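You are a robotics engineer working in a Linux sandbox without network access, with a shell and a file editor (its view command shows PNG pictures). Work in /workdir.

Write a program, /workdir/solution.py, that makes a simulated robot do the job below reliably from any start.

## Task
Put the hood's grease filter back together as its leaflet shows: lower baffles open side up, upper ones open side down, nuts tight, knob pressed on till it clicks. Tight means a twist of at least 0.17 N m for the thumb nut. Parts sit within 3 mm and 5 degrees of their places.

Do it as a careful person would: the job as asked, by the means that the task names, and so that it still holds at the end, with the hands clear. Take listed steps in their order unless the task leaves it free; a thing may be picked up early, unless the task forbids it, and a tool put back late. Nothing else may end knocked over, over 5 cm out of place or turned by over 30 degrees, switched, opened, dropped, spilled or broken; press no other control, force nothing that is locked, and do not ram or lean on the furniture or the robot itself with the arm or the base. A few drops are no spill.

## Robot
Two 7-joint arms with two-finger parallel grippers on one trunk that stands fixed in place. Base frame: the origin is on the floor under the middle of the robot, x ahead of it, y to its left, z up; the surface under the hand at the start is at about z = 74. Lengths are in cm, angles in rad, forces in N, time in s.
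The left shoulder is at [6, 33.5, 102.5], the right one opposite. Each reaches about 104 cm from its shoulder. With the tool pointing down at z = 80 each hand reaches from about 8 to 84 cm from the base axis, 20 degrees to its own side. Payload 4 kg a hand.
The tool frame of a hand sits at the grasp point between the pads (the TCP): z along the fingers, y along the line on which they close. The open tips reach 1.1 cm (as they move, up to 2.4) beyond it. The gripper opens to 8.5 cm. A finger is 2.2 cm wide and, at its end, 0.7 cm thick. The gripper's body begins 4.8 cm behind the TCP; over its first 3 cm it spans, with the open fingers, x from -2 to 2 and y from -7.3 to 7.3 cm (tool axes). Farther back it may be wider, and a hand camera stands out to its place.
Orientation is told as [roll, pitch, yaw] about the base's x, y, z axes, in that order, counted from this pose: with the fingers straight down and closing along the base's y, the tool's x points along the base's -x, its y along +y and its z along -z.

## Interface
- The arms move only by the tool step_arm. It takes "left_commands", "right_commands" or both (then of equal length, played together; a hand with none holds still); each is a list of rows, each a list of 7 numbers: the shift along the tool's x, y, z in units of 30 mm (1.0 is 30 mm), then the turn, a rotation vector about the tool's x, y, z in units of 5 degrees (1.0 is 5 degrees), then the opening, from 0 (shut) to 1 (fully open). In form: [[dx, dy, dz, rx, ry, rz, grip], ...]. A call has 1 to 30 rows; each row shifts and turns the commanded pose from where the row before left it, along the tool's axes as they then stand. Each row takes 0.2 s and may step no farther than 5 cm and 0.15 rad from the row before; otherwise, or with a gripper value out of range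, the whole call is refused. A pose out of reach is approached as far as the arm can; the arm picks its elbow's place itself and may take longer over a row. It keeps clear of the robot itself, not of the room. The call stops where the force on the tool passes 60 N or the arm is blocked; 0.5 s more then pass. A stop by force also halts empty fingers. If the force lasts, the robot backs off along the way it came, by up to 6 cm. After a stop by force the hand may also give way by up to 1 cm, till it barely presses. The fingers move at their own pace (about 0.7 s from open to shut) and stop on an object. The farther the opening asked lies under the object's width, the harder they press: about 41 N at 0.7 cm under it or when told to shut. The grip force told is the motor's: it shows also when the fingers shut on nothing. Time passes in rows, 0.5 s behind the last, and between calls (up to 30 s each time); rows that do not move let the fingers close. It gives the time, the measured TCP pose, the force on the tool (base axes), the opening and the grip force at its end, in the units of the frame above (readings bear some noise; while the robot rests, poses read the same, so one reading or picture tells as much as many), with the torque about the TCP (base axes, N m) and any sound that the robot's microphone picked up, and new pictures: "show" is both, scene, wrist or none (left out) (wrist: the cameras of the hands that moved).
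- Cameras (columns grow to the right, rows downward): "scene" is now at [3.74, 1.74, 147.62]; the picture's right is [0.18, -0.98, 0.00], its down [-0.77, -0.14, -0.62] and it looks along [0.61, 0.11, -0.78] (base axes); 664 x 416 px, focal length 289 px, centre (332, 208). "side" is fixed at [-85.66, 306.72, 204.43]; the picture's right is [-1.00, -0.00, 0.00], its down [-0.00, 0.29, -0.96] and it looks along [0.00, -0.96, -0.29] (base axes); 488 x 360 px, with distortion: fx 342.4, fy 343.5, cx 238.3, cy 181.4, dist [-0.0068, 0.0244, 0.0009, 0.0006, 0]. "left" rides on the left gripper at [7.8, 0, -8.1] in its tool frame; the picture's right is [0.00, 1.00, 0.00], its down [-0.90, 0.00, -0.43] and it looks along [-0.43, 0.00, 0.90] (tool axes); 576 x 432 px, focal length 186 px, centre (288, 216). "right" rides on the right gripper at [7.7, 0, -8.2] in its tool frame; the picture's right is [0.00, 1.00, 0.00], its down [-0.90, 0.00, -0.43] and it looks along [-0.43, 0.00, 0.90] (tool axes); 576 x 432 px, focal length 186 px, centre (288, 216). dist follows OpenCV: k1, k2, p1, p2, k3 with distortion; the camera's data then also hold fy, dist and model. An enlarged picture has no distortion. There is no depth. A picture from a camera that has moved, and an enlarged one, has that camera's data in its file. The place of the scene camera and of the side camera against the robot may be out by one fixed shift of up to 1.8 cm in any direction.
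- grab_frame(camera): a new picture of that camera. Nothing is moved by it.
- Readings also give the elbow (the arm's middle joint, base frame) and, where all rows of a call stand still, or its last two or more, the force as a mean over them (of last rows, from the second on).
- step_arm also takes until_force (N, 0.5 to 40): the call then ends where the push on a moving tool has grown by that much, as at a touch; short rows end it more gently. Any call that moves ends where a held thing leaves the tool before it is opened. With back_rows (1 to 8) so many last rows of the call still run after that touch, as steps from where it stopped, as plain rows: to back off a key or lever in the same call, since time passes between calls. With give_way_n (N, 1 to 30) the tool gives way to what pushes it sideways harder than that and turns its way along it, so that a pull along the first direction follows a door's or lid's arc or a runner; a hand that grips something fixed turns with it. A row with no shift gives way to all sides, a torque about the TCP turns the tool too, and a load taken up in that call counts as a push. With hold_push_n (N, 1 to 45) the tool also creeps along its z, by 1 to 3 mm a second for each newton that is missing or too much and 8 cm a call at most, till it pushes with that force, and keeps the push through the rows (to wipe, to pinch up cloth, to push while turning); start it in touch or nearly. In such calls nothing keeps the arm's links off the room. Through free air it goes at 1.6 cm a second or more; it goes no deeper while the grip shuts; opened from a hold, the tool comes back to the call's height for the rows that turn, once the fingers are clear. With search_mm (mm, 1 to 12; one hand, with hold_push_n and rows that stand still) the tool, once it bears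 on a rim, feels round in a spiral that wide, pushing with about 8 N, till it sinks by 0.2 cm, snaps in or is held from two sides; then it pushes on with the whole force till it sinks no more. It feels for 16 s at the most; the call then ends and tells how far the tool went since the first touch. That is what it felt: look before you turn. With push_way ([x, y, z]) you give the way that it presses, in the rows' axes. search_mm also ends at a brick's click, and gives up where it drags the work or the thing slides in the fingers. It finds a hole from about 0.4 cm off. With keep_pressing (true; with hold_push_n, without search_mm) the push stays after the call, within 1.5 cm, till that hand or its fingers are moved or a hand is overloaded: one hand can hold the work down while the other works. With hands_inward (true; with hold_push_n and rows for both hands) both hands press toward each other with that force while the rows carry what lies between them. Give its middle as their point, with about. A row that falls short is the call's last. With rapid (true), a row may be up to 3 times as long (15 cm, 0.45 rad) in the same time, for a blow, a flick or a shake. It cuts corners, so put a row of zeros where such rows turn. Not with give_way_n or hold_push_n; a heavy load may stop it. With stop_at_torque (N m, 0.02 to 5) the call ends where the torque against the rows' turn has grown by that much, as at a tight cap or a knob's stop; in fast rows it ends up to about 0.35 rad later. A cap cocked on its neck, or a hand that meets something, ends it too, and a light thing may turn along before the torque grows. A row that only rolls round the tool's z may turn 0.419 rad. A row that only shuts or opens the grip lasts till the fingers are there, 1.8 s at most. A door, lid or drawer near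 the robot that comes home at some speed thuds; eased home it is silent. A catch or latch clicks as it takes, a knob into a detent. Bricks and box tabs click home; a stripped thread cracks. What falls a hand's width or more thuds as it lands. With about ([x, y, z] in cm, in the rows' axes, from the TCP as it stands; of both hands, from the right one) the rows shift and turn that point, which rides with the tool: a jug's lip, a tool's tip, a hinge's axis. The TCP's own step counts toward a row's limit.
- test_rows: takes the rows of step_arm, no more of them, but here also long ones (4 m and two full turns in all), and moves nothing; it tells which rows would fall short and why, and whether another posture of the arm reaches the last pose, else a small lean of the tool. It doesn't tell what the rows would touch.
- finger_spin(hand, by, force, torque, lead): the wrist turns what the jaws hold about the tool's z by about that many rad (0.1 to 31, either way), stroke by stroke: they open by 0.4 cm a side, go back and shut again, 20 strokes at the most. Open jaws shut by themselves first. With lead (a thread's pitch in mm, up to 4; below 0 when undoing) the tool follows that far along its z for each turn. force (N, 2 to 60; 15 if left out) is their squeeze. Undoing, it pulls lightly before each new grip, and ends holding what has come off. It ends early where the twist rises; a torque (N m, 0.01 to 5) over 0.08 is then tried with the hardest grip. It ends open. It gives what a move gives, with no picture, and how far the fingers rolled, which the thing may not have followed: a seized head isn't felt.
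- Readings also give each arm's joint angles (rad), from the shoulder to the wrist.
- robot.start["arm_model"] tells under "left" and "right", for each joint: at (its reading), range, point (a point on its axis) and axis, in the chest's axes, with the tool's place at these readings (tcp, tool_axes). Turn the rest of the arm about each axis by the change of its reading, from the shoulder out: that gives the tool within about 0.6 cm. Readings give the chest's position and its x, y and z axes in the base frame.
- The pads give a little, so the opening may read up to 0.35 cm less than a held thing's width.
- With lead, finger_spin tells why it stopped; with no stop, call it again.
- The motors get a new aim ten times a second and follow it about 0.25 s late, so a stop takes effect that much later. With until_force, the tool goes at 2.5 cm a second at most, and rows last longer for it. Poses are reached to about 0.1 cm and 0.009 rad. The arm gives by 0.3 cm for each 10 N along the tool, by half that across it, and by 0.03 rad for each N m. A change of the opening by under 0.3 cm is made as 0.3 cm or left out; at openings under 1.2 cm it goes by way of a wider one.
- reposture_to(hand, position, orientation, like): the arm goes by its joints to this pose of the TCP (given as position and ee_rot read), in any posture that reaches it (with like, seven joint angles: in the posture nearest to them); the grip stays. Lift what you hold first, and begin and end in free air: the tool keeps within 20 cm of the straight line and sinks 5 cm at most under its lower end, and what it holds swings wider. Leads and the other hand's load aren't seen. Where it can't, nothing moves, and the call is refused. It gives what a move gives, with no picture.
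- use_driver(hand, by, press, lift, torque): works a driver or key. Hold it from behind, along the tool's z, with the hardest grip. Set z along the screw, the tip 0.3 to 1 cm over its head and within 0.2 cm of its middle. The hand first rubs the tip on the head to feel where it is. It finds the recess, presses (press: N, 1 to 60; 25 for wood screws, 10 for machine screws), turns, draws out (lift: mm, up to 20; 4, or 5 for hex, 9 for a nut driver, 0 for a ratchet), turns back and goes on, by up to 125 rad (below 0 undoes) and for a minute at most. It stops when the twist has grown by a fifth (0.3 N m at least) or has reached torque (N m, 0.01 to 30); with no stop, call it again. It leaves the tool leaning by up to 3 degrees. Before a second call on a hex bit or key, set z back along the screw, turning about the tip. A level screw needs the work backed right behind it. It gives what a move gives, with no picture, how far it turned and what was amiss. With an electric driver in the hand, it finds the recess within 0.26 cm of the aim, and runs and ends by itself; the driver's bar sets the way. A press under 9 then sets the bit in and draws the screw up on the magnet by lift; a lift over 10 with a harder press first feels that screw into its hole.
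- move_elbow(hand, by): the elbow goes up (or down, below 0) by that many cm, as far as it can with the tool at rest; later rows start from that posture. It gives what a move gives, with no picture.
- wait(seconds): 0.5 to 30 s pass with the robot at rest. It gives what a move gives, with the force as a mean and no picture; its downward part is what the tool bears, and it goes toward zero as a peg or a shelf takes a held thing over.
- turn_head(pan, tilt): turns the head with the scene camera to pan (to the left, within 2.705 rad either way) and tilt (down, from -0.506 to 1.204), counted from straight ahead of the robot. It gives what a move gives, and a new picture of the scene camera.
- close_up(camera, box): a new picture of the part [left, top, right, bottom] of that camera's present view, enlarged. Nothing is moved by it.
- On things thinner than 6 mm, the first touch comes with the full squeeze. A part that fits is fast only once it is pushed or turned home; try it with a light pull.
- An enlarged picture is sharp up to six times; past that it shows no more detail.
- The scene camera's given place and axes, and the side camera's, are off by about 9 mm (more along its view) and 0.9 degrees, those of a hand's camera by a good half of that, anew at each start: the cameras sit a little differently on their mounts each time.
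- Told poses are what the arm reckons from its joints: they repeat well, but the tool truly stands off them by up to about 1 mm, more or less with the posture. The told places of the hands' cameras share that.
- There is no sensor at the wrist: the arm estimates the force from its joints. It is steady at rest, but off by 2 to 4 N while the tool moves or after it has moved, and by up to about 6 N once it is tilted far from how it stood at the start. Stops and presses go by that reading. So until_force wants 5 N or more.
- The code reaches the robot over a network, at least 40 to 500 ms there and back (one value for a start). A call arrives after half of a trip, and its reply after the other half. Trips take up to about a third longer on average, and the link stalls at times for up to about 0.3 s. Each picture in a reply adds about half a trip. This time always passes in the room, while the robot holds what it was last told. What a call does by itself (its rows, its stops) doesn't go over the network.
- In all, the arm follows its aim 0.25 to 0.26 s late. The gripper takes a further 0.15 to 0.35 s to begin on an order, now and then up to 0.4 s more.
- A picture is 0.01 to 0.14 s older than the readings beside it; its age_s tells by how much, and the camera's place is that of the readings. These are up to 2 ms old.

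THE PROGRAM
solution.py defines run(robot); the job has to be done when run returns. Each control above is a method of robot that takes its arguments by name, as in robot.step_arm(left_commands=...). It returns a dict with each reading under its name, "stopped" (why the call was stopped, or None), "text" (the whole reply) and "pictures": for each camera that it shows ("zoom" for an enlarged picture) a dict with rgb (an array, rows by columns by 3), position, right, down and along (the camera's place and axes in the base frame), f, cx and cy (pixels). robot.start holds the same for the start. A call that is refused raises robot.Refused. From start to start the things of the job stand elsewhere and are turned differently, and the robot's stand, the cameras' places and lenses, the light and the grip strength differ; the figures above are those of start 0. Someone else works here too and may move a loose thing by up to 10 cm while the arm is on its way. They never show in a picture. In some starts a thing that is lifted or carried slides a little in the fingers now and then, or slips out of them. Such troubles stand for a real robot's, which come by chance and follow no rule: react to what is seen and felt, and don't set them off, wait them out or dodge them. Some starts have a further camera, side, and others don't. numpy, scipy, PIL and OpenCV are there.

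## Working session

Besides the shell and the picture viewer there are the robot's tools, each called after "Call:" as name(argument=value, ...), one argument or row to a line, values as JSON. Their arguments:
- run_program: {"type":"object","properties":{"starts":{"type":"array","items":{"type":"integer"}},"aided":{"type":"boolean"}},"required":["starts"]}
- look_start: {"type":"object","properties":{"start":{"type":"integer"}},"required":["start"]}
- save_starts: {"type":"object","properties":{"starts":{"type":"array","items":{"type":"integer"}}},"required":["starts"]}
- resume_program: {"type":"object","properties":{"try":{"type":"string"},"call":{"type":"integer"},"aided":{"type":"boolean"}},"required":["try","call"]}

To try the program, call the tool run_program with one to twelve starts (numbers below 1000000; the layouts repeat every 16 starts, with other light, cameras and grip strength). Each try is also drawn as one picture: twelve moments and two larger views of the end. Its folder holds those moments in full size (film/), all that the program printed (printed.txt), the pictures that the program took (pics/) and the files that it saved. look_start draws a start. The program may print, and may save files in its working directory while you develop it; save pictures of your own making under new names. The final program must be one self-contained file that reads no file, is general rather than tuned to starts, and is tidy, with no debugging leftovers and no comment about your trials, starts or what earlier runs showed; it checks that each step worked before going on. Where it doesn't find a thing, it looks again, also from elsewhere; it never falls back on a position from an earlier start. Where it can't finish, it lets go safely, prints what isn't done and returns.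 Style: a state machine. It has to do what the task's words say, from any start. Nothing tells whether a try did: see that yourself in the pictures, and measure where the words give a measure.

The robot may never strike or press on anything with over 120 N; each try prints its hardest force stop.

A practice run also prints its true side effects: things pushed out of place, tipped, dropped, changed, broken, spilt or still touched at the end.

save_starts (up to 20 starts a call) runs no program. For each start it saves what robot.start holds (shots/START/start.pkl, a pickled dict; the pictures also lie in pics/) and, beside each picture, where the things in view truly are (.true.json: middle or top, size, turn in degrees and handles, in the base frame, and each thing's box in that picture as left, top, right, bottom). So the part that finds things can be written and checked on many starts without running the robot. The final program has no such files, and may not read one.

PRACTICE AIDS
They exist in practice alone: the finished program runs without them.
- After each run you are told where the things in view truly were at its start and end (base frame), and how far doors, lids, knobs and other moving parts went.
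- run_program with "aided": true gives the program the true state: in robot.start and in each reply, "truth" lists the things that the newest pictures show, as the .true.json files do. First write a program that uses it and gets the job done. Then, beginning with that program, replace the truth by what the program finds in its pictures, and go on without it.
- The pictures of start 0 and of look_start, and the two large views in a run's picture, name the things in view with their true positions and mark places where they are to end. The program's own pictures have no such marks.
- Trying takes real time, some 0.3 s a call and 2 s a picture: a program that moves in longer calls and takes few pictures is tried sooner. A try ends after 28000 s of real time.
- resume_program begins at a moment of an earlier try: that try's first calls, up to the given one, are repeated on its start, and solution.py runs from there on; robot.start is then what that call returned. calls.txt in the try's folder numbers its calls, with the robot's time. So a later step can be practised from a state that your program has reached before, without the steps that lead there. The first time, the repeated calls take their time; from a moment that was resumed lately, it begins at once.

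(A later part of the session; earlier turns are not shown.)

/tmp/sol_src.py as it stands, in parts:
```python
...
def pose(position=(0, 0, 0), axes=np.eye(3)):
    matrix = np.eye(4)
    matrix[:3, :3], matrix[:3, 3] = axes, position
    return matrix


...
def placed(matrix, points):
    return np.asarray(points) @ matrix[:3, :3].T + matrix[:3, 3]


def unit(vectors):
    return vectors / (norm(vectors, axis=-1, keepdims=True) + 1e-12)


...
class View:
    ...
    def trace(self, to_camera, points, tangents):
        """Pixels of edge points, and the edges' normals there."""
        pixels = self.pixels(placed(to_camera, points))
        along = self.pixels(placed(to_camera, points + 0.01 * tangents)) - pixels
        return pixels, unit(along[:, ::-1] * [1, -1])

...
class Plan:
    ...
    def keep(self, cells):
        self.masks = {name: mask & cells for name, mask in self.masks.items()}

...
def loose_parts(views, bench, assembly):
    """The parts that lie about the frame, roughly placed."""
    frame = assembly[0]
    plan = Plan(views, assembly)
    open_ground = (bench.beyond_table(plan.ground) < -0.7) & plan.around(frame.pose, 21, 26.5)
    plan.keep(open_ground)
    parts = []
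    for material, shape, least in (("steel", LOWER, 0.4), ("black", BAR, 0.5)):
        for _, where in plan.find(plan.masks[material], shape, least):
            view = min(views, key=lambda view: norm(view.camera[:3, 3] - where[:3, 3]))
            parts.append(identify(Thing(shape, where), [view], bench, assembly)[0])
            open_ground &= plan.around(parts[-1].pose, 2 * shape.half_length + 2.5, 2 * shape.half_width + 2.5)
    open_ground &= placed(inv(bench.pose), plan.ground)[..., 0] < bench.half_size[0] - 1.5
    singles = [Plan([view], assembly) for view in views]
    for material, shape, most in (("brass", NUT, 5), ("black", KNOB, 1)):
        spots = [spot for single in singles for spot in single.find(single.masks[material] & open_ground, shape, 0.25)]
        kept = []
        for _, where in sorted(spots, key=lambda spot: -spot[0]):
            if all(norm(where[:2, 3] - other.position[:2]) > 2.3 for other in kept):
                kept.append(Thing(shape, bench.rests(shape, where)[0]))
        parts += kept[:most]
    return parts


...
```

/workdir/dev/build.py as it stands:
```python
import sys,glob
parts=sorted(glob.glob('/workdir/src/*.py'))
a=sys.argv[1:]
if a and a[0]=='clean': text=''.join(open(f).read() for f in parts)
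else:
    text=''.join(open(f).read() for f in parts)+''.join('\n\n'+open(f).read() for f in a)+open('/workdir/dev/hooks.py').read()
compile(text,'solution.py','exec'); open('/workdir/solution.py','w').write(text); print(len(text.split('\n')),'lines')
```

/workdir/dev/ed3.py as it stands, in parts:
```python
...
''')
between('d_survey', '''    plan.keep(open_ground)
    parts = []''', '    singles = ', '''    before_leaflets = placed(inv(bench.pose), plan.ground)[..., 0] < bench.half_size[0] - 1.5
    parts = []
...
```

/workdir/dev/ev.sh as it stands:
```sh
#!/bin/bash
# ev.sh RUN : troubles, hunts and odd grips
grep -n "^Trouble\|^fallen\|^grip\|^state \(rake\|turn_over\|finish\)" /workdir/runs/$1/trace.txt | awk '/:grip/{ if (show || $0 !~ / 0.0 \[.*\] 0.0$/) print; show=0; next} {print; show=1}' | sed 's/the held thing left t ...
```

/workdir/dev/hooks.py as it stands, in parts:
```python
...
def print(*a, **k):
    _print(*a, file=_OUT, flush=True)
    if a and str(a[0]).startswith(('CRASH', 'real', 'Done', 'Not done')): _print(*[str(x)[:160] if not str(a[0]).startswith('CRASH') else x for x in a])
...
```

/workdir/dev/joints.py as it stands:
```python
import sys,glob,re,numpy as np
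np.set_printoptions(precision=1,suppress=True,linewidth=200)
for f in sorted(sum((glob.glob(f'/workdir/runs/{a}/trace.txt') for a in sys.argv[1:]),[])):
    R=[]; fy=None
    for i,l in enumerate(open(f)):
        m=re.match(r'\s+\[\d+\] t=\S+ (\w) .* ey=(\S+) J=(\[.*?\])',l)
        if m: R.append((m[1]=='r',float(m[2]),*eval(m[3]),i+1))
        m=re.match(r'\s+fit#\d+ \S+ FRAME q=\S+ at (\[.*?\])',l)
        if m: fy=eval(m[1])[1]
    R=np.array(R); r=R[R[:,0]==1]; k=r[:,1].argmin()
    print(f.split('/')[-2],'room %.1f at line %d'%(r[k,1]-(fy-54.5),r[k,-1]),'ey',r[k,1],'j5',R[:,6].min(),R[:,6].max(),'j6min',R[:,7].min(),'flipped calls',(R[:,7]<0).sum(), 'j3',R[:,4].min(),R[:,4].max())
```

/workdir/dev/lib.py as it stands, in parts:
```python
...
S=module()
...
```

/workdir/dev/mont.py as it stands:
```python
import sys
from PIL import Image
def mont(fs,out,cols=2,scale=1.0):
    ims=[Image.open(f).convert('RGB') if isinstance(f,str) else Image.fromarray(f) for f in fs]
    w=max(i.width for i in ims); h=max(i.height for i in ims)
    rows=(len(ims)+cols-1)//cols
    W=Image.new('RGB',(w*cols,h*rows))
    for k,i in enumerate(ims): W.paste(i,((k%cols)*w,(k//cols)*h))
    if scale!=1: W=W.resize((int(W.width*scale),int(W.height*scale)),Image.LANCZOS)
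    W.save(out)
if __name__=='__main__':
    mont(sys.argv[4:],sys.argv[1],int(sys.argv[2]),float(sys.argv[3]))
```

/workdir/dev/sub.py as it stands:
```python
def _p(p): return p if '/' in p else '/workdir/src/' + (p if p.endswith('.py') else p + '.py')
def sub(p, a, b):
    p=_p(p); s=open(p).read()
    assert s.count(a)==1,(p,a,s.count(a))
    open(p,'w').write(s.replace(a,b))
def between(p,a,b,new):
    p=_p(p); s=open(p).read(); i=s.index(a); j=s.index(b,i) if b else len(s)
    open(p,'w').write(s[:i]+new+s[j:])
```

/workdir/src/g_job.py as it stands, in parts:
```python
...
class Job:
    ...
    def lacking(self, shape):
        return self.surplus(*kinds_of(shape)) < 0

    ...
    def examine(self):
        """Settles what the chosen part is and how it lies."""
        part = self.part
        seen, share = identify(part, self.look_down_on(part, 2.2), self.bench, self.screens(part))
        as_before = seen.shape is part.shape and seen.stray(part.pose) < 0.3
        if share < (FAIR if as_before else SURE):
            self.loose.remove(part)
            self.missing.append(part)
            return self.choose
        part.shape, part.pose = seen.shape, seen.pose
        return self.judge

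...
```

```bash
cd /workdir/dev; cat > ed4.py <<'E'
from sub import *
sub('g_job', '''            self.missing.append(part)
            return self.choose
''', '''            self.missing.append(part)
            return self.hunt if self.lacking(part.shape) else self.choose
''')
sub('d_survey', '''    plan.keep(open_ground)
''', '''    open_ground &= placed(inv(bench.pose), plan.ground)[..., 0] < bench.half_size[0] - 1.5
    plan.keep(open_ground)
''')
sub('d_survey', '''    open_ground &= placed(inv(bench.pose), plan.ground)[..., 0] < bench.half_size[0] - 1.5
    singles''', '''    singles''')
E
python3 ed4.py; cat lib.py | head -40; cat > t10.py <<'E'
# nominal posture model against readings right after raise_elbow
from lib import *
import re,glob
class R: pass
rows=[]
for f in glob.glob('/workdir/runs/0[12][09]_start*/trace.txt'):
    for l in open(f):
        m=re.match(r'\s+\[\d+\] t=\S+ (\w) move_e .* p=(\[.*?\]) r=(\[.*?\]) .* ey=(\S+) J=(\[.*?\])',l)
        if not m: continue
        side=1 if m[1]=='l' else -1
        T=S.pose(eval(m[2]),S.Rotation.from_euler('xyz',eval(m[3])).as_matrix()@S.TOLD_AXES)
        x,y,fingers,position=T[:3].T
        wrist=position-31*fingers-np.array([6,33.5*side,102.5]); st=S.norm(wrist); hinge=S.unit(np.cross(S.UP,wrist))
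        al=(42.1**2-31.4**2+st**2)/2/st; ac=np.sqrt(max(42.1**2-al**2,0)); el=al*S.unit(wrist)+ac*np.cross(S.unit(wrist),hinge)
        bend=np.cross(S.unit(wrist-el),fingers); roll=np.arctan2(bend@x,-bend@y); J=eval(m[5])
        rows.append((side*float(m[4])-(33.5+side*el[1]), J[5]-np.arcsin(min(S.norm(bend),1)), J[6]+side*roll, J[2], J[6]))
rows=np.array(rows); print(len(rows)); print(np.percentile(rows,[1,10,50,90,99],axis=0).round(2))
ok=abs(rows[:,3])<0.25; print(ok.sum(), np.percentile(rows[ok],[1,10,50,90,99],axis=0).round(2))
E
python3 build.py inject.py; python3 t10.py
```

```text
import sys, glob, pickle, types, os
sys.path.insert(0,'/workdir/dev')
from mont import mont
import numpy as np, cv2
np.set_printoptions(precision=3,suppress=True,linewidth=170)
def source(): return ''.join(open(f).read() for f in sorted(glob.glob('/workdir/src/*.py')))
def module():
    m=types.ModuleType('sol'); sys.modules['sol']=m
    open('/tmp/sol_src.py','w').write(source())
    exec(compile(source(),'/tmp/sol_src.py','exec'),m.__dict__); return m
S=module()
from scipy.spatial.transform import Rotation as Rot
def tool(last,h): return S.pose(last[h+'_position'],Rot.from_euler('xyz',last[h+'_ee_rot']).as_matrix()@np.diag([-1.,1,-1]))
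def old(run,fix=np.zeros(6)):
    out=[]
    for e in pickle.load(open(f'/workdir/runs/{run}_start3/log.pkl','rb')):
        h=e['hand']; v=S.View(e['pic'],S.nudge(np.array(fix)),S.Thing(S.gripper_shape(e['last'][h+'_gripper_width']),tool(e['last'],h))); v.e=e; out.append(v)
    return out
def draw(v,things,others=(),k=1.5,cols=((255,0,0),(0,255,255),(255,255,0),(255,0,255))):
    im=cv2.resize(v.rgb,None,fx=k,fy=k,interpolation=cv2.INTER_CUBIC)
    for j,t in enumerate(things):
        oth=[o for o in list(others)+list(things) if o is not t]
        if t is v.gripper: P=t.points()
        else: P=S.placed(t.pose,v.visible_edges(t,oth)[0])
        for q in v.project(P):
            if abs(q).max()<5000: cv2.circle(im,tuple(np.round(((q+.5)*k-.5)*16).astype(int).tolist()),13,cols[j%len(cols)],-1,cv2.LINE_AA,4)
    return im
def six(T): return np.r_[T[:3,3],S.turn_vector(T)]
class Views:
    def __init__(s,L): s.L=L; s.E=L['views']
    def __len__(s): return len(s.E)
    def __getitem__(s,i):
        e=s.E[i]; T=e['told']
        v=S.View(dict(rgb=cv2.imdecode(e['png'],1),position=T[:3,3],right=T[:3,0],down=T[:3,1],along=T[:3,2],f=e['f'],cx=e['c'][0],cy=e['c'][1]),e['fix'],S.Thing(S.gripper_shape(round(e['width'],1)),e['tool']),e.get('tint')); v.e=e; v.id=i
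        return v
def load(run):
    d=glob.glob(f'/workdir/runs/{run}')[0]; L=pickle.load(open(d+'/log.pkl','rb'))
    return Views(L),L['fits']
def thing(name,T): return S.Thing(getattr(S,name),T) if hasattr(S,name) else None
1917 lines
197
[[-6.16 -2.18 -0.32 -0.8  -2.1 ]
 [-4.16 -0.07 -0.24 -0.5  -1.74]
 [ 3.75 -0.01 -0.11 -0.2   1.7 ]
 [ 5.95  0.03  0.24  0.3   2.7 ]
 [ 6.89  0.06  3.    0.5   3.  ]]
84 [[-2.41 -0.36 -0.2  -0.2  -1.82]
 [ 1.08 -0.07 -0.17 -0.2   0.73]
 [ 2.96 -0.01 -0.09 -0.2   1.7 ]
 [ 4.27  0.03 -0.    0.    2.67]
 [ 4.74  0.04  0.68  0.2   3.  ]]
```

Call:
run_program(
  starts=[5,14,2,7,11,6,13,0],
  aided=true,
)

```text
start 5: the program ran to its end; ended at 1271 s after 785 calls; force stops 0; side effects: none; picture: runs/021_start5/film.png
truly, at the start (base frame, cm): filter frame middle [70.5, 1.5, 77.2], turned -90.0 degrees; baffle middle [70.0, 19.0, 75.8], turned -90.0 degrees; baffle middle [70.0, 24.6, 75.8], turned -90.0 degrees; baffle middle [70.0, 30.2, 75.8], turned -90.0 degrees; baffle middle [70.0, 35.8, 75.8], turned -90.0 degrees; baffle middle [70.4, 43.6, 75.8], turned 77.0 degrees; baffle middle [70.0, -16.0, 75.8], turned 90.0 degrees; baffle middle [70.0, -21.8, 75.8], turned 90.0 degrees; baffle middle [70.0, -27.6, 75.8], turned 90.0 degrees; baffle middle [70.0, -33.4, 75.8], turned 90.0 degrees; clamp bar middle [56.2, 16.5, 75.6], turned -90.0 degrees; clamp bar middle [56.2, -13.5, 75.6], turned -90.0 degrees; thumb nut middle [50.8, 8.5, 75.9], turned -90.0 degrees; thumb nut middle [44.0, 11.5, 74.7], turned -78.0 degrees; thumb nut middle [44.3, -2.3, 74.7], turned -4.0 degrees; thumb nut middle [51.2, -15.2, 75.9], turned 56.0 degrees
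truly, at the end (base frame, cm): filter frame middle [70.1, 1.3, 77.2], turned -90.0 degrees; baffle middle [70.1, -7.2, 76.2], turned -91.0 degrees; baffle middle [70.1, 9.7, 76.2], turned -90.0 degrees; baffle middle [70.1, -3.0, 76.2], turned -91.0 degrees; baffle middle [70.0, 1.2, 76.2], turned -91.0 degrees; baffle middle [70.1, 5.4, 76.2], turned 89.0 degrees; baffle middle [70.1, 7.6, 76.8], turned 90.0 degrees; baffle middle [70.1, 3.3, 76.8], turned 90.0 degrees; baffle middle [70.1, -0.9, 76.8], turned 90.0 degrees; baffle middle [70.0, -5.0, 76.8], turned 90.0 degrees; clamp bar middle [61.4, 1.2, 77.9], turned -90.0 degrees; clamp bar middle [78.9, 1.1, 77.9], turned -90.0 degrees; thumb nut middle [61.4, 12.9, 79.5], turned 123.0 degrees; thumb nut middle [79.0, 12.8, 79.5], turned 146.0 degrees; thumb nut middle [61.3, -10.3, 79.5], turned -159.0 degrees; thumb nut middle [78.9, -10.4, 79.5], turned -69.0 degrees
Done: the filter is together.
real time 1479 troubles 6 cpu 152

start 14: the program ran to its end; ended at 1830 s after 952 calls; force stops 0; side effects: none; picture: runs/021_start14/film.png
truly, at the start (base frame, cm): filter frame middle [70.5, 1.5, 77.2], turned -90.0 degrees; baffle middle [70.0, 19.0, 75.8], turned -90.0 degrees; baffle middle [70.0, 24.6, 75.8], turned -90.0 degrees; baffle middle [70.0, 30.2, 75.8], turned -90.0 degrees; baffle middle [70.0, 35.8, 75.8], turned -90.0 degrees; baffle middle [70.0, 46.4, 75.6], turned 118.0 degrees; baffle middle [70.0, -16.0, 75.8], turned 90.0 degrees; baffle middle [70.0, -21.8, 75.8], turned 90.0 degrees; baffle middle [70.0, -27.6, 75.8], turned 90.0 degrees; baffle middle [70.0, -33.4, 75.8], turned 90.0 degrees; clamp bar middle [56.2, 16.5, 75.6], turned -90.0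 degrees; clamp bar middle [56.2, -13.5, 75.6], turned -90.0 degrees; thumb nut middle [41.8, -3.2, 74.7], turned 164.0 degrees; thumb nut middle [43.8, 10.6, 74.7], turned 4.0 degrees; thumb nut middle [43.0, 5.3, 74.7], turned 45.0 degrees; thumb nut middle [46.5, -13.1, 75.1], turned 63.0 degrees
truly, at the end (base frame, cm): filter frame middle [70.1, 1.3, 77.2], turned -91.0 degrees; baffle middle [69.9, -7.1, 76.2], turned -91.0 degrees; baffle middle [70.1, 9.8, 76.2], turned -91.0 degrees; baffle middle [70.1, -2.9, 76.2], turned -90.0 degrees; baffle middle [70.1, 1.3, 76.2], turned -91.0 degrees; baffle middle [70.2, 5.5, 76.2], turned 89.0 degrees; baffle middle [70.1, 7.6, 76.8], turned 90.0 degrees; baffle middle [70.0, 3.4, 76.8], turned 90.0 degrees; baffle middle [70.0, -0.8, 76.8], turned 90.0 degrees; baffle middle [70.0, -5.0, 76.8], turned 90.0 degrees; clamp bar middle [61.4, 1.5, 77.9], turned -91.0 degrees; clamp bar middle [78.9, 1.3, 77.9], turned -91.0 degrees; thumb nut middle [61.2, -10.2, 79.5], turned -7.0 degrees; thumb nut middle [79.0, 12.8, 79.5], turned -133.0 degrees; thumb nut middle [61.4, 13.0, 79.5], turned -76.0 degrees; thumb nut middle [78.8, -10.4, 79.5], turned 39.0 degrees
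Done: the filter is together.
real time 2018 troubles 8 cpu 181

start 2: the program ran to its end; ended at 2643 s after 1386 calls; force stops 0; side effects: none; picture: runs/021_start2/film.png
truly, at the start (base frame, cm): filter frame middle [70.5, 6.5, 77.2], turned -90.0 degrees; baffle middle [70.0, 24.0, 75.8], turned -90.0 degrees; baffle middle [70.0, 29.6, 75.8], turned -90.0 degrees; baffle middle [70.0, 35.2, 75.8], turned -90.0 degrees; baffle middle [70.0, 40.8, 75.8], turned -90.0 degrees; baffle middle [72.7, 53.1, 74.6], turned 86.0 degrees; baffle middle [70.0, -11.0, 75.8], turned 90.0 degrees; baffle middle [70.0, -16.8, 75.8], turned 90.0 degrees; baffle middle [70.0, -22.6, 75.8], turned 90.0 degrees; baffle middle [70.0, -28.4, 75.8], turned 90.0 degrees; clamp bar middle [56.2, 21.5, 75.6], turned -90.0 degrees; clamp bar middle [56.2, -8.5, 75.6], turned -90.0 degrees; thumb nut middle [50.8, 13.5, 75.9], turned -90.0 degrees; thumb nut middle [41.0, 15.2, 74.7], turned -16.0 degrees; thumb nut middle [45.2, 1.2, 74.7], turned -13.0 degrees; thumb nut middle [46.7, -12.4, 75.2], turned -95.0 degrees
truly, at the end (base frame, cm): filter frame middle [58.5, 6.4, 77.2], turned -90.0 degrees; baffle middle [58.5, -2.1, 76.2], turned -90.0 degrees; baffle middle [58.5, 14.8, 76.2], turned -90.0 degrees; baffle middle [58.5, 2.1, 76.2], turned -90.0 degrees; baffle middle [58.4, 6.3, 76.2], turned -90.0 degrees; baffle middle [58.4, 10.6, 76.2], turned 90.0 degrees; baffle middle [58.6, 12.7, 76.8], turned 90.0 degrees; baffle middle [58.3, 9.1, 77.1], turned 90.0 degrees; baffle middle [63.9, -10.1, 75.8], turned -89.0 degrees; baffle middle [69.9, -28.6, 75.8], turned 89.0 degrees; clamp bar middle [56.2, 35.0, 75.6], turned 90.0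 degrees; clamp bar middle [53.3, -22.1, 75.6], turned -90.0 degrees; thumb nut middle [41.8, 21.1, 74.7], turned -67.0 degrees; thumb nut middle [41.0, 15.2, 74.7], turned -16.0 degrees; thumb nut middle [45.2, 1.2, 74.7], turned -13.0 degrees; thumb nut middle [46.7, -12.4, 75.2], turned -97.0 degrees
Not done: upper baffle, upper baffle, upper baffle, clamp bar, clamp bar, thumb nut, thumb nut, thumb nut, thumb nut, knob, pushing the frame back
real time 2986 troubles 31 cpu 616

start 7: the program ran to its end; ended at 1081 s after 651 calls; force stops 0; side effects: none; picture: runs/021_start7/film.png
truly, at the start (base frame, cm): filter frame middle [75.5, -3.5, 77.2], turned -90.0 degrees; baffle middle [75.0, 14.0, 75.8], turned -90.0 degrees; baffle middle [75.0, 19.6, 75.8], turned -90.0 degrees; baffle middle [75.0, 25.2, 75.8], turned -90.0 degrees; baffle middle [75.0, 30.8, 75.8], turned -90.0 degrees; baffle middle [75.0, 36.4, 75.8], turned -90.0 degrees; baffle middle [75.0, -21.0, 75.8], turned 90.0 degrees; baffle middle [75.0, -26.8, 75.8], turned 90.0 degrees; baffle middle [75.0, -32.6, 75.8], turned 90.0 degrees; baffle middle [75.0, -38.4, 75.8], turned 90.0 degrees; clamp bar middle [61.2, 11.5, 75.6], turned -90.0 degrees; clamp bar middle [62.2, -26.6, 75.6], turned 95.0 degrees; thumb nut middle [48.7, 5.1, 74.7], turned 66.0 degrees; thumb nut middle [46.9, -7.7, 74.7], turned 153.0 degrees; thumb nut middle [46.2, -1.6, 74.7], turned -155.0 degrees; thumb nut middle [53.7, -23.3, 75.9], turned -85.0 degrees
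truly, at the end (base frame, cm): filter frame middle [75.3, -3.5, 77.2], turned -90.0 degrees; baffle middle [75.2, -12.0, 76.2], turned -90.0 degrees; baffle middle [75.2, 4.9, 76.2], turned -90.0 degrees; baffle middle [75.2, -7.8, 76.2], turned -90.0 degrees; baffle middle [75.2, -3.5, 76.2], turned -90.0 degrees; baffle middle [75.2, 0.7, 76.2], turned -90.0 degrees; baffle middle [75.2, 2.7, 76.8], turned 90.0 degrees; baffle middle [75.2, -1.4, 76.8], turned 91.0 degrees; baffle middle [75.2, -5.7, 76.8], turned 90.0 degrees; baffle middle [75.2, -9.8, 76.8], turned 90.0 degrees; clamp bar middle [66.6, -3.5, 77.9], turned -90.0 degrees; clamp bar middle [84.0, -3.6, 77.9], turned -90.0 degrees; thumb nut middle [84.0, 8.1, 79.5], turned -95.0 degrees; thumb nut middle [66.5, -15.1, 79.5], turned -13.0 degrees; thumb nut middle [66.4, 8.1, 79.5], turned -33.0 degrees; thumb nut middle [84.1, -15.1, 79.5], turned 129.0 degrees
Done: the filter is together.
real time 1390 troubles 2 cpu 96

start 11: the program ran to its end; ended at 1183 s after 757 calls; force stops 0; side effects: none; picture: runs/021_start11/film.png
truly, at the start (base frame, cm): filter frame middle [70.5, 1.5, 77.2], turned -90.0 degrees; baffle middle [70.0, 19.0, 75.8], turned -90.0 degrees; baffle middle [70.0, 24.6, 75.8], turned -90.0 degrees; baffle middle [70.0, 30.2, 75.8], turned -90.0 degrees; baffle middle [70.0, 35.8, 75.8], turned -90.0 degrees; baffle middle [72.5, 40.8, 75.8], turned -86.0 degrees; baffle middle [70.0, -16.0, 75.8], turned 90.0 degrees; baffle middle [70.0, -21.8, 75.8], turned 90.0 degrees; baffle middle [70.0, -27.6, 75.8], turned 90.0 degrees; baffle middle [70.0, -33.4, 75.8], turned 90.0 degrees; clamp bar middle [56.2, 16.5, 75.6], turned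 -90.0 degrees; clamp bar middle [66.3, -40.0, 75.6], turned -9.0 degrees; thumb nut middle [42.9, 16.8, 74.7], turned 114.0 degrees; thumb nut middle [44.5, 0.6, 74.7], turned -136.0 degrees; thumb nut middle [44.3, -4.6, 74.7], turned 62.0 degrees; thumb nut middle [50.8, -14.7, 75.9], turned -73.0 degrees
truly, at the end (base frame, cm): filter frame middle [70.1, 1.3, 77.2], turned -90.0 degrees; baffle middle [70.0, -7.2, 76.2], turned -90.0 degrees; baffle middle [70.1, 9.7, 76.2], turned -90.0 degrees; baffle middle [70.0, -2.9, 76.2], turned -90.0 degrees; baffle middle [70.0, 1.2, 76.2], turned -90.0 degrees; baffle middle [70.0, 5.4, 76.2], turned -90.0 degrees; baffle middle [70.1, 7.6, 76.8], turned 90.0 degrees; baffle middle [70.1, 3.4, 76.8], turned 90.0 degrees; baffle middle [70.0, -0.8, 76.8], turned 90.0 degrees; baffle middle [70.0, -5.0, 76.8], turned 90.0 degrees; clamp bar middle [78.8, 1.3, 77.9], turned -90.0 degrees; clamp bar middle [61.4, 1.2, 77.9], turned 90.0 degrees; thumb nut middle [79.0, 12.8, 79.5], turned -23.0 degrees; thumb nut middle [61.4, 12.9, 79.5], turned 104.0 degrees; thumb nut middle [61.2, -10.3, 79.5], turned -97.0 degrees; thumb nut middle [78.8, -10.4, 79.5], turned 121.0 degrees
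Done: the filter is together.
real time 1503 troubles 3 cpu 111

start 6: the program ran to its end; ended at 1462 s after 917 calls; force stops 0; side effects: none; picture: runs/021_start6/film.png
truly, at the start (base frame, cm): filter frame middle [70.8, 1.7, 77.2], turned -90.0 degrees; baffle middle [70.3, 19.2, 75.8], turned -90.0 degrees; baffle middle [70.3, 24.8, 75.8], turned -90.0 degrees; baffle middle [70.3, 30.4, 75.8], turned -90.0 degrees; baffle middle [70.3, 36.0, 75.8], turned -90.0 degrees; baffle middle [70.3, 41.6, 75.8], turned -90.0 degrees; baffle middle [70.4, -15.8, 75.8], turned 90.0 degrees; baffle middle [70.4, -21.6, 75.8], turned 90.0 degrees; baffle middle [70.4, -27.4, 75.8], turned 90.0 degrees; baffle middle [70.4, -33.2, 75.8], turned 90.0 degrees; clamp bar middle [56.5, 16.7, 75.6], turned -90.0 degrees; clamp bar middle [56.6, -13.3, 75.6], turned -90.0 degrees; thumb nut middle [41.6, 8.8, 74.7], turned -138.0 degrees; thumb nut middle [45.3, -6.2, 74.7], turned -89.0 degrees; thumb nut middle [44.6, 16.9, 74.7], turned 76.0 degrees; thumb nut middle [58.0, -33.3, 75.9], turned 110.0 degrees
truly, at the end (base frame, cm): filter frame middle [70.6, 1.7, 77.2], turned -90.0 degrees; baffle middle [70.6, 10.1, 76.2], turned -90.0 degrees; baffle middle [70.5, -6.7, 76.2], turned -90.0 degrees; baffle middle [70.5, -2.5, 76.2], turned -90.0 degrees; baffle middle [70.5, 1.7, 76.2], turned -90.0 degrees; baffle middle [70.6, 5.9, 76.2], turned -90.0 degrees; baffle middle [70.6, 8.0, 76.8], turned 90.0 degrees; baffle middle [70.6, 3.9, 76.8], turned 90.0 degrees; baffle middle [70.5, -0.4, 76.8], turned 90.0 degrees; baffle middle [70.6, -4.5, 76.8], turned 89.0 degrees; clamp bar middle [61.9, 1.7, 77.9], turned -90.0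 degrees; clamp bar middle [79.3, 1.7, 77.9], turned -90.0 degrees; thumb nut middle [64.0, -7.3, 76.9], turned -107.0 degrees; thumb nut middle [79.4, -9.9, 79.5], turned -108.0 degrees; thumb nut middle [79.5, 13.3, 79.5], turned -56.0 degrees; thumb nut middle [61.9, 13.4, 79.6], turned 10.0 degrees
Done: the filter is together.
real time 1687 troubles 9 cpu 175

start 13: the program ran to its end; ended at 1353 s after 771 calls; force stops 0; side effects: none; picture: runs/021_start13/film.png
truly, at the start (base frame, cm): filter frame middle [70.7, 2.0, 77.2], turned -90.0 degrees; baffle middle [70.3, 19.5, 75.8], turned -90.0 degrees; baffle middle [70.3, 25.1, 75.8], turned -90.0 degrees; baffle middle [70.3, 30.7, 75.8], turned -90.0 degrees; baffle middle [70.4, 36.3, 75.8], turned -90.0 degrees; baffle middle [70.4, 41.9, 75.8], turned -90.0 degrees; baffle middle [70.2, -15.5, 75.8], turned 90.0 degrees; baffle middle [70.2, -21.3, 75.8], turned 90.0 degrees; baffle middle [70.2, -27.1, 75.8], turned 90.0 degrees; baffle middle [70.1, -32.9, 75.8], turned 90.0 degrees; clamp bar middle [56.5, 17.1, 75.6], turned -90.0 degrees; clamp bar middle [56.4, -12.9, 75.6], turned -90.0 degrees; thumb nut middle [43.0, 16.7, 74.7], turned 26.0 degrees; thumb nut middle [43.0, 6.5, 74.7], turned -17.0 degrees; thumb nut middle [41.5, -3.4, 74.7], turned 121.0 degrees; thumb nut middle [49.7, -10.9, 75.9], turned 54.0 degrees
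truly, at the end (base frame, cm): filter frame middle [70.5, 2.0, 77.2], turned -91.0 degrees; baffle middle [70.5, 10.5, 76.2], turned -91.0 degrees; baffle middle [70.3, -6.4, 76.2], turned -91.0 degrees; baffle middle [70.4, -2.2, 76.2], turned -91.0 degrees; baffle middle [70.4, 2.0, 76.2], turned -91.0 degrees; baffle middle [70.4, 6.2, 76.2], turned -91.0 degrees; baffle middle [70.4, 0.0, 76.8], turned -91.0 degrees; baffle middle [70.5, 8.4, 76.8], turned 89.0 degrees; baffle middle [70.5, 4.2, 76.8], turned 89.0 degrees; baffle middle [70.4, -4.3, 76.8], turned 89.0 degrees; clamp bar middle [61.8, 2.2, 77.9], turned -91.0 degrees; clamp bar middle [79.2, 1.9, 77.9], turned -91.0 degrees; thumb nut middle [79.4, 13.5, 79.5], turned -110.0 degrees; thumb nut middle [61.8, 13.7, 79.5], turned -133.0 degrees; thumb nut middle [61.5, -9.5, 79.5], turned -38.0 degrees; thumb nut middle [79.1, -9.7, 79.5], turned -73.0 degrees
Done: the filter is together.
real time 1616 troubles 3 cpu 129

start 0: the program ran to its end; ended at 1441 s after 894 calls; force stops 0; side effects: none; picture: runs/021_start0/film.png
truly, at the start (base frame, cm): filter frame middle [70.5, 1.5, 77.2], turned -90.0 degrees; baffle middle [70.0, 19.0, 75.8], turned -90.0 degrees; baffle middle [70.0, 24.6, 75.8], turned -90.0 degrees; baffle middle [70.0, 30.2, 75.8], turned -90.0 degrees; baffle middle [72.6, 35.8, 75.8], turned -94.0 degrees; baffle middle [60.8, 46.6, 75.5], turned 102.0 degrees; baffle middle [70.0, -16.0, 75.8], turned 90.0 degrees; baffle middle [70.0, -21.8, 75.8], turned 90.0 degrees; baffle middle [70.0, -27.6, 75.8], turned 90.0 degrees; baffle middle [70.0, -33.4, 75.8], turned 90.0 degrees; clamp bar middle [56.2, 16.5, 75.6], turned -90.0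 degrees; clamp bar middle [56.2, -13.5, 75.6], turned -90.0 degrees; thumb nut middle [44.2, 0.9, 74.7], turned 177.0 degrees; thumb nut middle [50.8, 15.5, 75.9], turned -90.0 degrees; thumb nut middle [44.9, -4.5, 74.7], turned 25.0 degrees; thumb nut middle [46.6, -10.4, 75.1], turned 62.0 degrees
truly, at the end (base frame, cm): filter frame middle [70.0, 1.5, 77.2], turned -90.0 degrees; baffle middle [69.9, -6.9, 76.2], turned -91.0 degrees; baffle middle [70.0, 5.8, 76.2], turned 89.0 degrees; baffle middle [70.0, 10.0, 76.2], turned -90.0 degrees; baffle middle [69.9, -2.7, 76.2], turned -91.0 degrees; baffle middle [70.0, 1.6, 76.2], turned 89.0 degrees; baffle middle [70.0, 7.9, 76.8], turned 90.0 degrees; baffle middle [70.0, 3.6, 76.8], turned 90.0 degrees; baffle middle [69.9, -0.6, 76.8], turned 89.0 degrees; baffle middle [69.9, -4.8, 76.8], turned 89.0 degrees; clamp bar middle [61.3, 1.5, 77.9], turned -90.0 degrees; clamp bar middle [78.8, 1.5, 77.9], turned -91.0 degrees; thumb nut middle [61.3, 13.2, 79.5], turned -85.0 degrees; thumb nut middle [78.9, 13.1, 79.5], turned 156.0 degrees; thumb nut middle [78.7, -10.1, 79.5], turned -118.0 degrees; thumb nut middle [61.1, -10.0, 79.6], turned -40.0 degrees
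Done: the filter is together.
real time 1641 troubles 5 cpu 157
```

```bash
cd /workdir; python3 dev/joints.py '021*' | cut -c1-110; grep -l leant runs/021*/trace.txt; dev/ev.sh 021_start2 | cut -c1-170 | head -60;  echo; dev/ev.sh 021_start6 | cut -c1-170
```

```text
021_start0 room 8.7 at line 790 ey -44.4 j5 -1.9 0.8 j6min 0.1 flipped calls 0 j3 -0.9 0.9
021_start11 room 14.3 at line 577 ey -38.89 j5 -1.7 0.8 j6min 0.2 flipped calls 0 j3 -0.8 1.0
021_start13 room 5.9 at line 639 ey -46.5 j5 -0.6 0.7 j6min 0.2 flipped calls 0 j3 -0.9 1.0
021_start14 room 13.4 at line 3 ey -39.71 j5 -0.6 1.2 j6min 0.1 flipped calls 0 j3 -0.9 1.0
021_start2 room 13.2 at line 1689 ey -34.9 j5 -0.7 0.5 j6min 0.2 flipped calls 0 j3 -0.7 0.9
021_start5 room 14.3 at line 3 ey -39.1 j5 -0.7 0.8 j6min 0.2 flipped calls 0 j3 -0.9 0.9
021_start6 room 8.8 at line 680 ey -44.01 j5 -0.8 0.7 j6min 0.2 flipped calls 0 j3 -0.8 1.0
021_start7 room 15.4 at line 484 ey -42.59 j5 -0.7 0.6 j6min 0.2 flipped calls 0 j3 -0.8 0.9
346:T: INJECTED: SLIP
384:fallen#0 v73 LOWER from [59.3 13.1 75.8] -> LOWER g=289 mid [60.1 16.2 78.3] tilt 40 | truth ([60.1, 16.2, 78.2], 39)
387:grip lower baffle left 0.4 3.0 0.7 [70.6 24.1 75.2] 0.0
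422:T: INJECTED: SLIP
465:grip lower baffle left 1 3.0 0.0 [70.3 24.5 75.2] 0.0
570:T: INJECTED: SLIP
601:fallen#1 v117 UPPER from [58.7 8.2 75.8] -> UPPER g=357 mid [58.7 9.2 77.2] tilt 32 | truth ([58.6, 9.1, 77.1], 148)
604:state rake
608:T: the upper baffle could not be gripped where it lay
644:fallen#2 v124 UPPER from [60.2 9.2 75.8] -> UPPER g=389 mid [58.8 9.2 77.2] tilt 32 | truth ([58.8, 9.1, 77.1], 148)
647:state rake
651:T: the upper baffle could not be gripped where it lay
683:fallen#3 v131 UPPER from [58.5 6.5 75.8] -> UPPER g=345 mid [58.9 9. 77.1] tilt 32 | truth ([58.8, 9.1, 77.1], 148)
686:state rake
694:T: the upper baffle could not be gripped where it lay
726:fallen#4 v138 UPPER from [58.6 6.5 75.8] -> UPPER g=369 mid [58.9 9. 77.1] tilt 32 | truth ([58.8, 9.1, 77.1], 148)
729:state rake
737:T: the upper baffle could not be gripped where it lay
774:fallen#5 v145 UPPER from [46.7 8.2 75.8] -> UPPER g=382 mid [58.8 9.2 77.1] tilt 32 | truth ([58.8, 9.1, 77.1], 148)
777:state rake
782:T: the upper baffle could not be gripped where it lay
819:fallen#6 v152 UPPER from [48.2 9.2 75.8] -> UPPER g=398 mid [58.8 9.2 77.1] tilt 32 | truth ([58.8, 9.1, 77.1], 148)
822:state rake
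827:T: the upper baffle could not be gripped where it lay
865:fallen#7 v159 UPPER from [58.7 20.2 75.8] -> UPPER g=390 mid [58.8 9.3 77.2] tilt 29 | truth ([58.8, 9.1, 77.1], 148)
868:state rake
873:T: the upper baffle could not be gripped where it lay
911:fallen#8 v166 UPPER from [60.2 21.2 75.8] -> UPPER g=355 mid [58.9 9.2 77.1] tilt 26 | truth ([58.8, 9.1, 77.1], 148)
914:state rake
919:T: the upper baffle could not be gripped where it lay
954:fallen#9 v173 UPPER from [58.7 -3.8 75.8] -> UPPER g=185 mid [59. 9.2 76.8] tilt 31 | truth ([58.8, 9.1, 77.1], 148)
957:state rake
965:T: the upper baffle could not be gripped where it lay
998:fallen#10 v180 UPPER from [60.2 -2.8 75.8] -> UPPER g=221 mid [58.9 9.1 77.1] tilt 32 | truth ([58.8, 9.1, 77.1], 148)
1001:state rake
1009:T: the upper baffle could not be gripped where it lay
1049:fallen#11 v187 UPPER from [70.7 8.2 75.8] -> UPPER g=439 mid [58.8 9.1 77.2] tilt 32 | truth ([58.8, 9.1, 77.1], 148)
1052:state rake
1057:T: the upper baffle could not be gripped where it lay
1096:fallen#12 v194 UPPER from [72.2 9.2 75.8] -> UPPER g=429 mid [59. 9.1 77.4] tilt 32 | truth ([58.8, 9.1, 77.1], 148)
1099:state rake
1104:T: the upper baffle could not be gripped where it lay
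1140:fallen#13 v201 UPPER from [57.5 9.1 75.8] -> UPPER g=406 mid [58.4 9.2 77.2] tilt 32 | truth ([58.3, 9.1, 77.1], 148)
1143:state rake
1147:T: the upper baffle could not be gripped where it lay
1179:fallen#14 v208 UPPER from [58.6 6.5 75.8] -> UPPER g=347 mid [58.4 9. 77.2] tilt 32 | truth ([58.3, 9.1, 77.1], 148)
1182:state rake
1190:T: the upper baffle could not be gripped where it lay
1227:fallen#15 v215 UPPER from [45.5 9.1 75.8] -> UPPER g=390 mid [58.3 9.2 77.1] tilt 32 | truth ([58.3, 9.1, 77.1], 148)
1230:state rake
1235:T: the upper baffle could not be gripped where it lay
1272:fallen#16 v222 UPPER from [57.5 21.1 75.8] -> UPPER g=403 mid [58.4 9.3 77.3] tilt 30 | truth ([58.3, 9.1, 77.1], 148)
1275:state rake
1280:T: the upper baffle could not be gripped where it lay
1314:fallen#17 v229 UPPER from [57.5 -2.9 75.8] -> UPPER g=186 mid [58.5 8.9 77.3] tilt 30 | truth ([58.3, 9.1, 77.1], 148)
1317:state rake
1325:T: the upper baffle could not be gripped where it lay
1364:fallen#18 v236 UPPER from [69.5 9.1 75.8] -> UPPER g=430 mid [58.4 9.1 77.2] tilt 32 | truth ([58.3, 9.1, 77.1], 148)
1367:state rake
1372:T: the upper baffle could not be gripped where it lay

102:T: (left hand): SLIP
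155:grip clamp bar right 0 1.78 0.0 [ 52.2 -28.2 75.2] 0.0
207:T: the fingers hold 0.0 cm, not 0.1 cm
259:grip lower baffle left 1.5 0.15 0.0 [54.9 27.6 75.2] 0.0
469:T: INJECTED: SLIP
502:fallen#0 v96 UPPER from [60.3 8.2 75.8] -> UPPER g=368 mid [60.4 8.1 76.9] tilt 0 | truth ([60.4, 8.1, 76.8], 180)
516:grip upper baffle right 0 3.0 0.0 [60.3 3.9 76.2] 0.0
558:T: INJECTED: SLIP
587:fallen#1 v115 UPPER from [62.2 -4.7 75.8] -> UPPER g=235 mid [63.5 -8.3 78. ] tilt 30 | truth ([63.5, -8.3, 78.0], 150)
590:grip upper baffle right 0.2 3.0 0.52 [ 66.5 -17.6 75.2] 0.0
703:T: INJECTED: SLIP
739:state rake
743:T: the clamp bar could not be gripped where it lay
780:grip clamp bar right 0.2 1.78 0.0 [69.2 2.7 77.4] 0.0
872:T: INJECTED: SLIP
910:fallen#2 v182 NUT from [65.5 -8.5 78.6] -> NUT g=59 mid [65.4 -8.5 78.1] tilt 1 | truth ([65.2, -8.6, 78.1], 0)
913:grip thumb nut right 0.0 2.47 0.02 [ 42.9 -10. 74. ] 0.0
1108:T: INJECTED: SLIP
1112:T: (right hand): SLIP
1151:fallen#3 v222 KNOB from [60.8 -9.2 79.6] -> KNOB g=125 mid [60.7 -9.1 78.8] tilt 2 | truth None
1185:state finish
```

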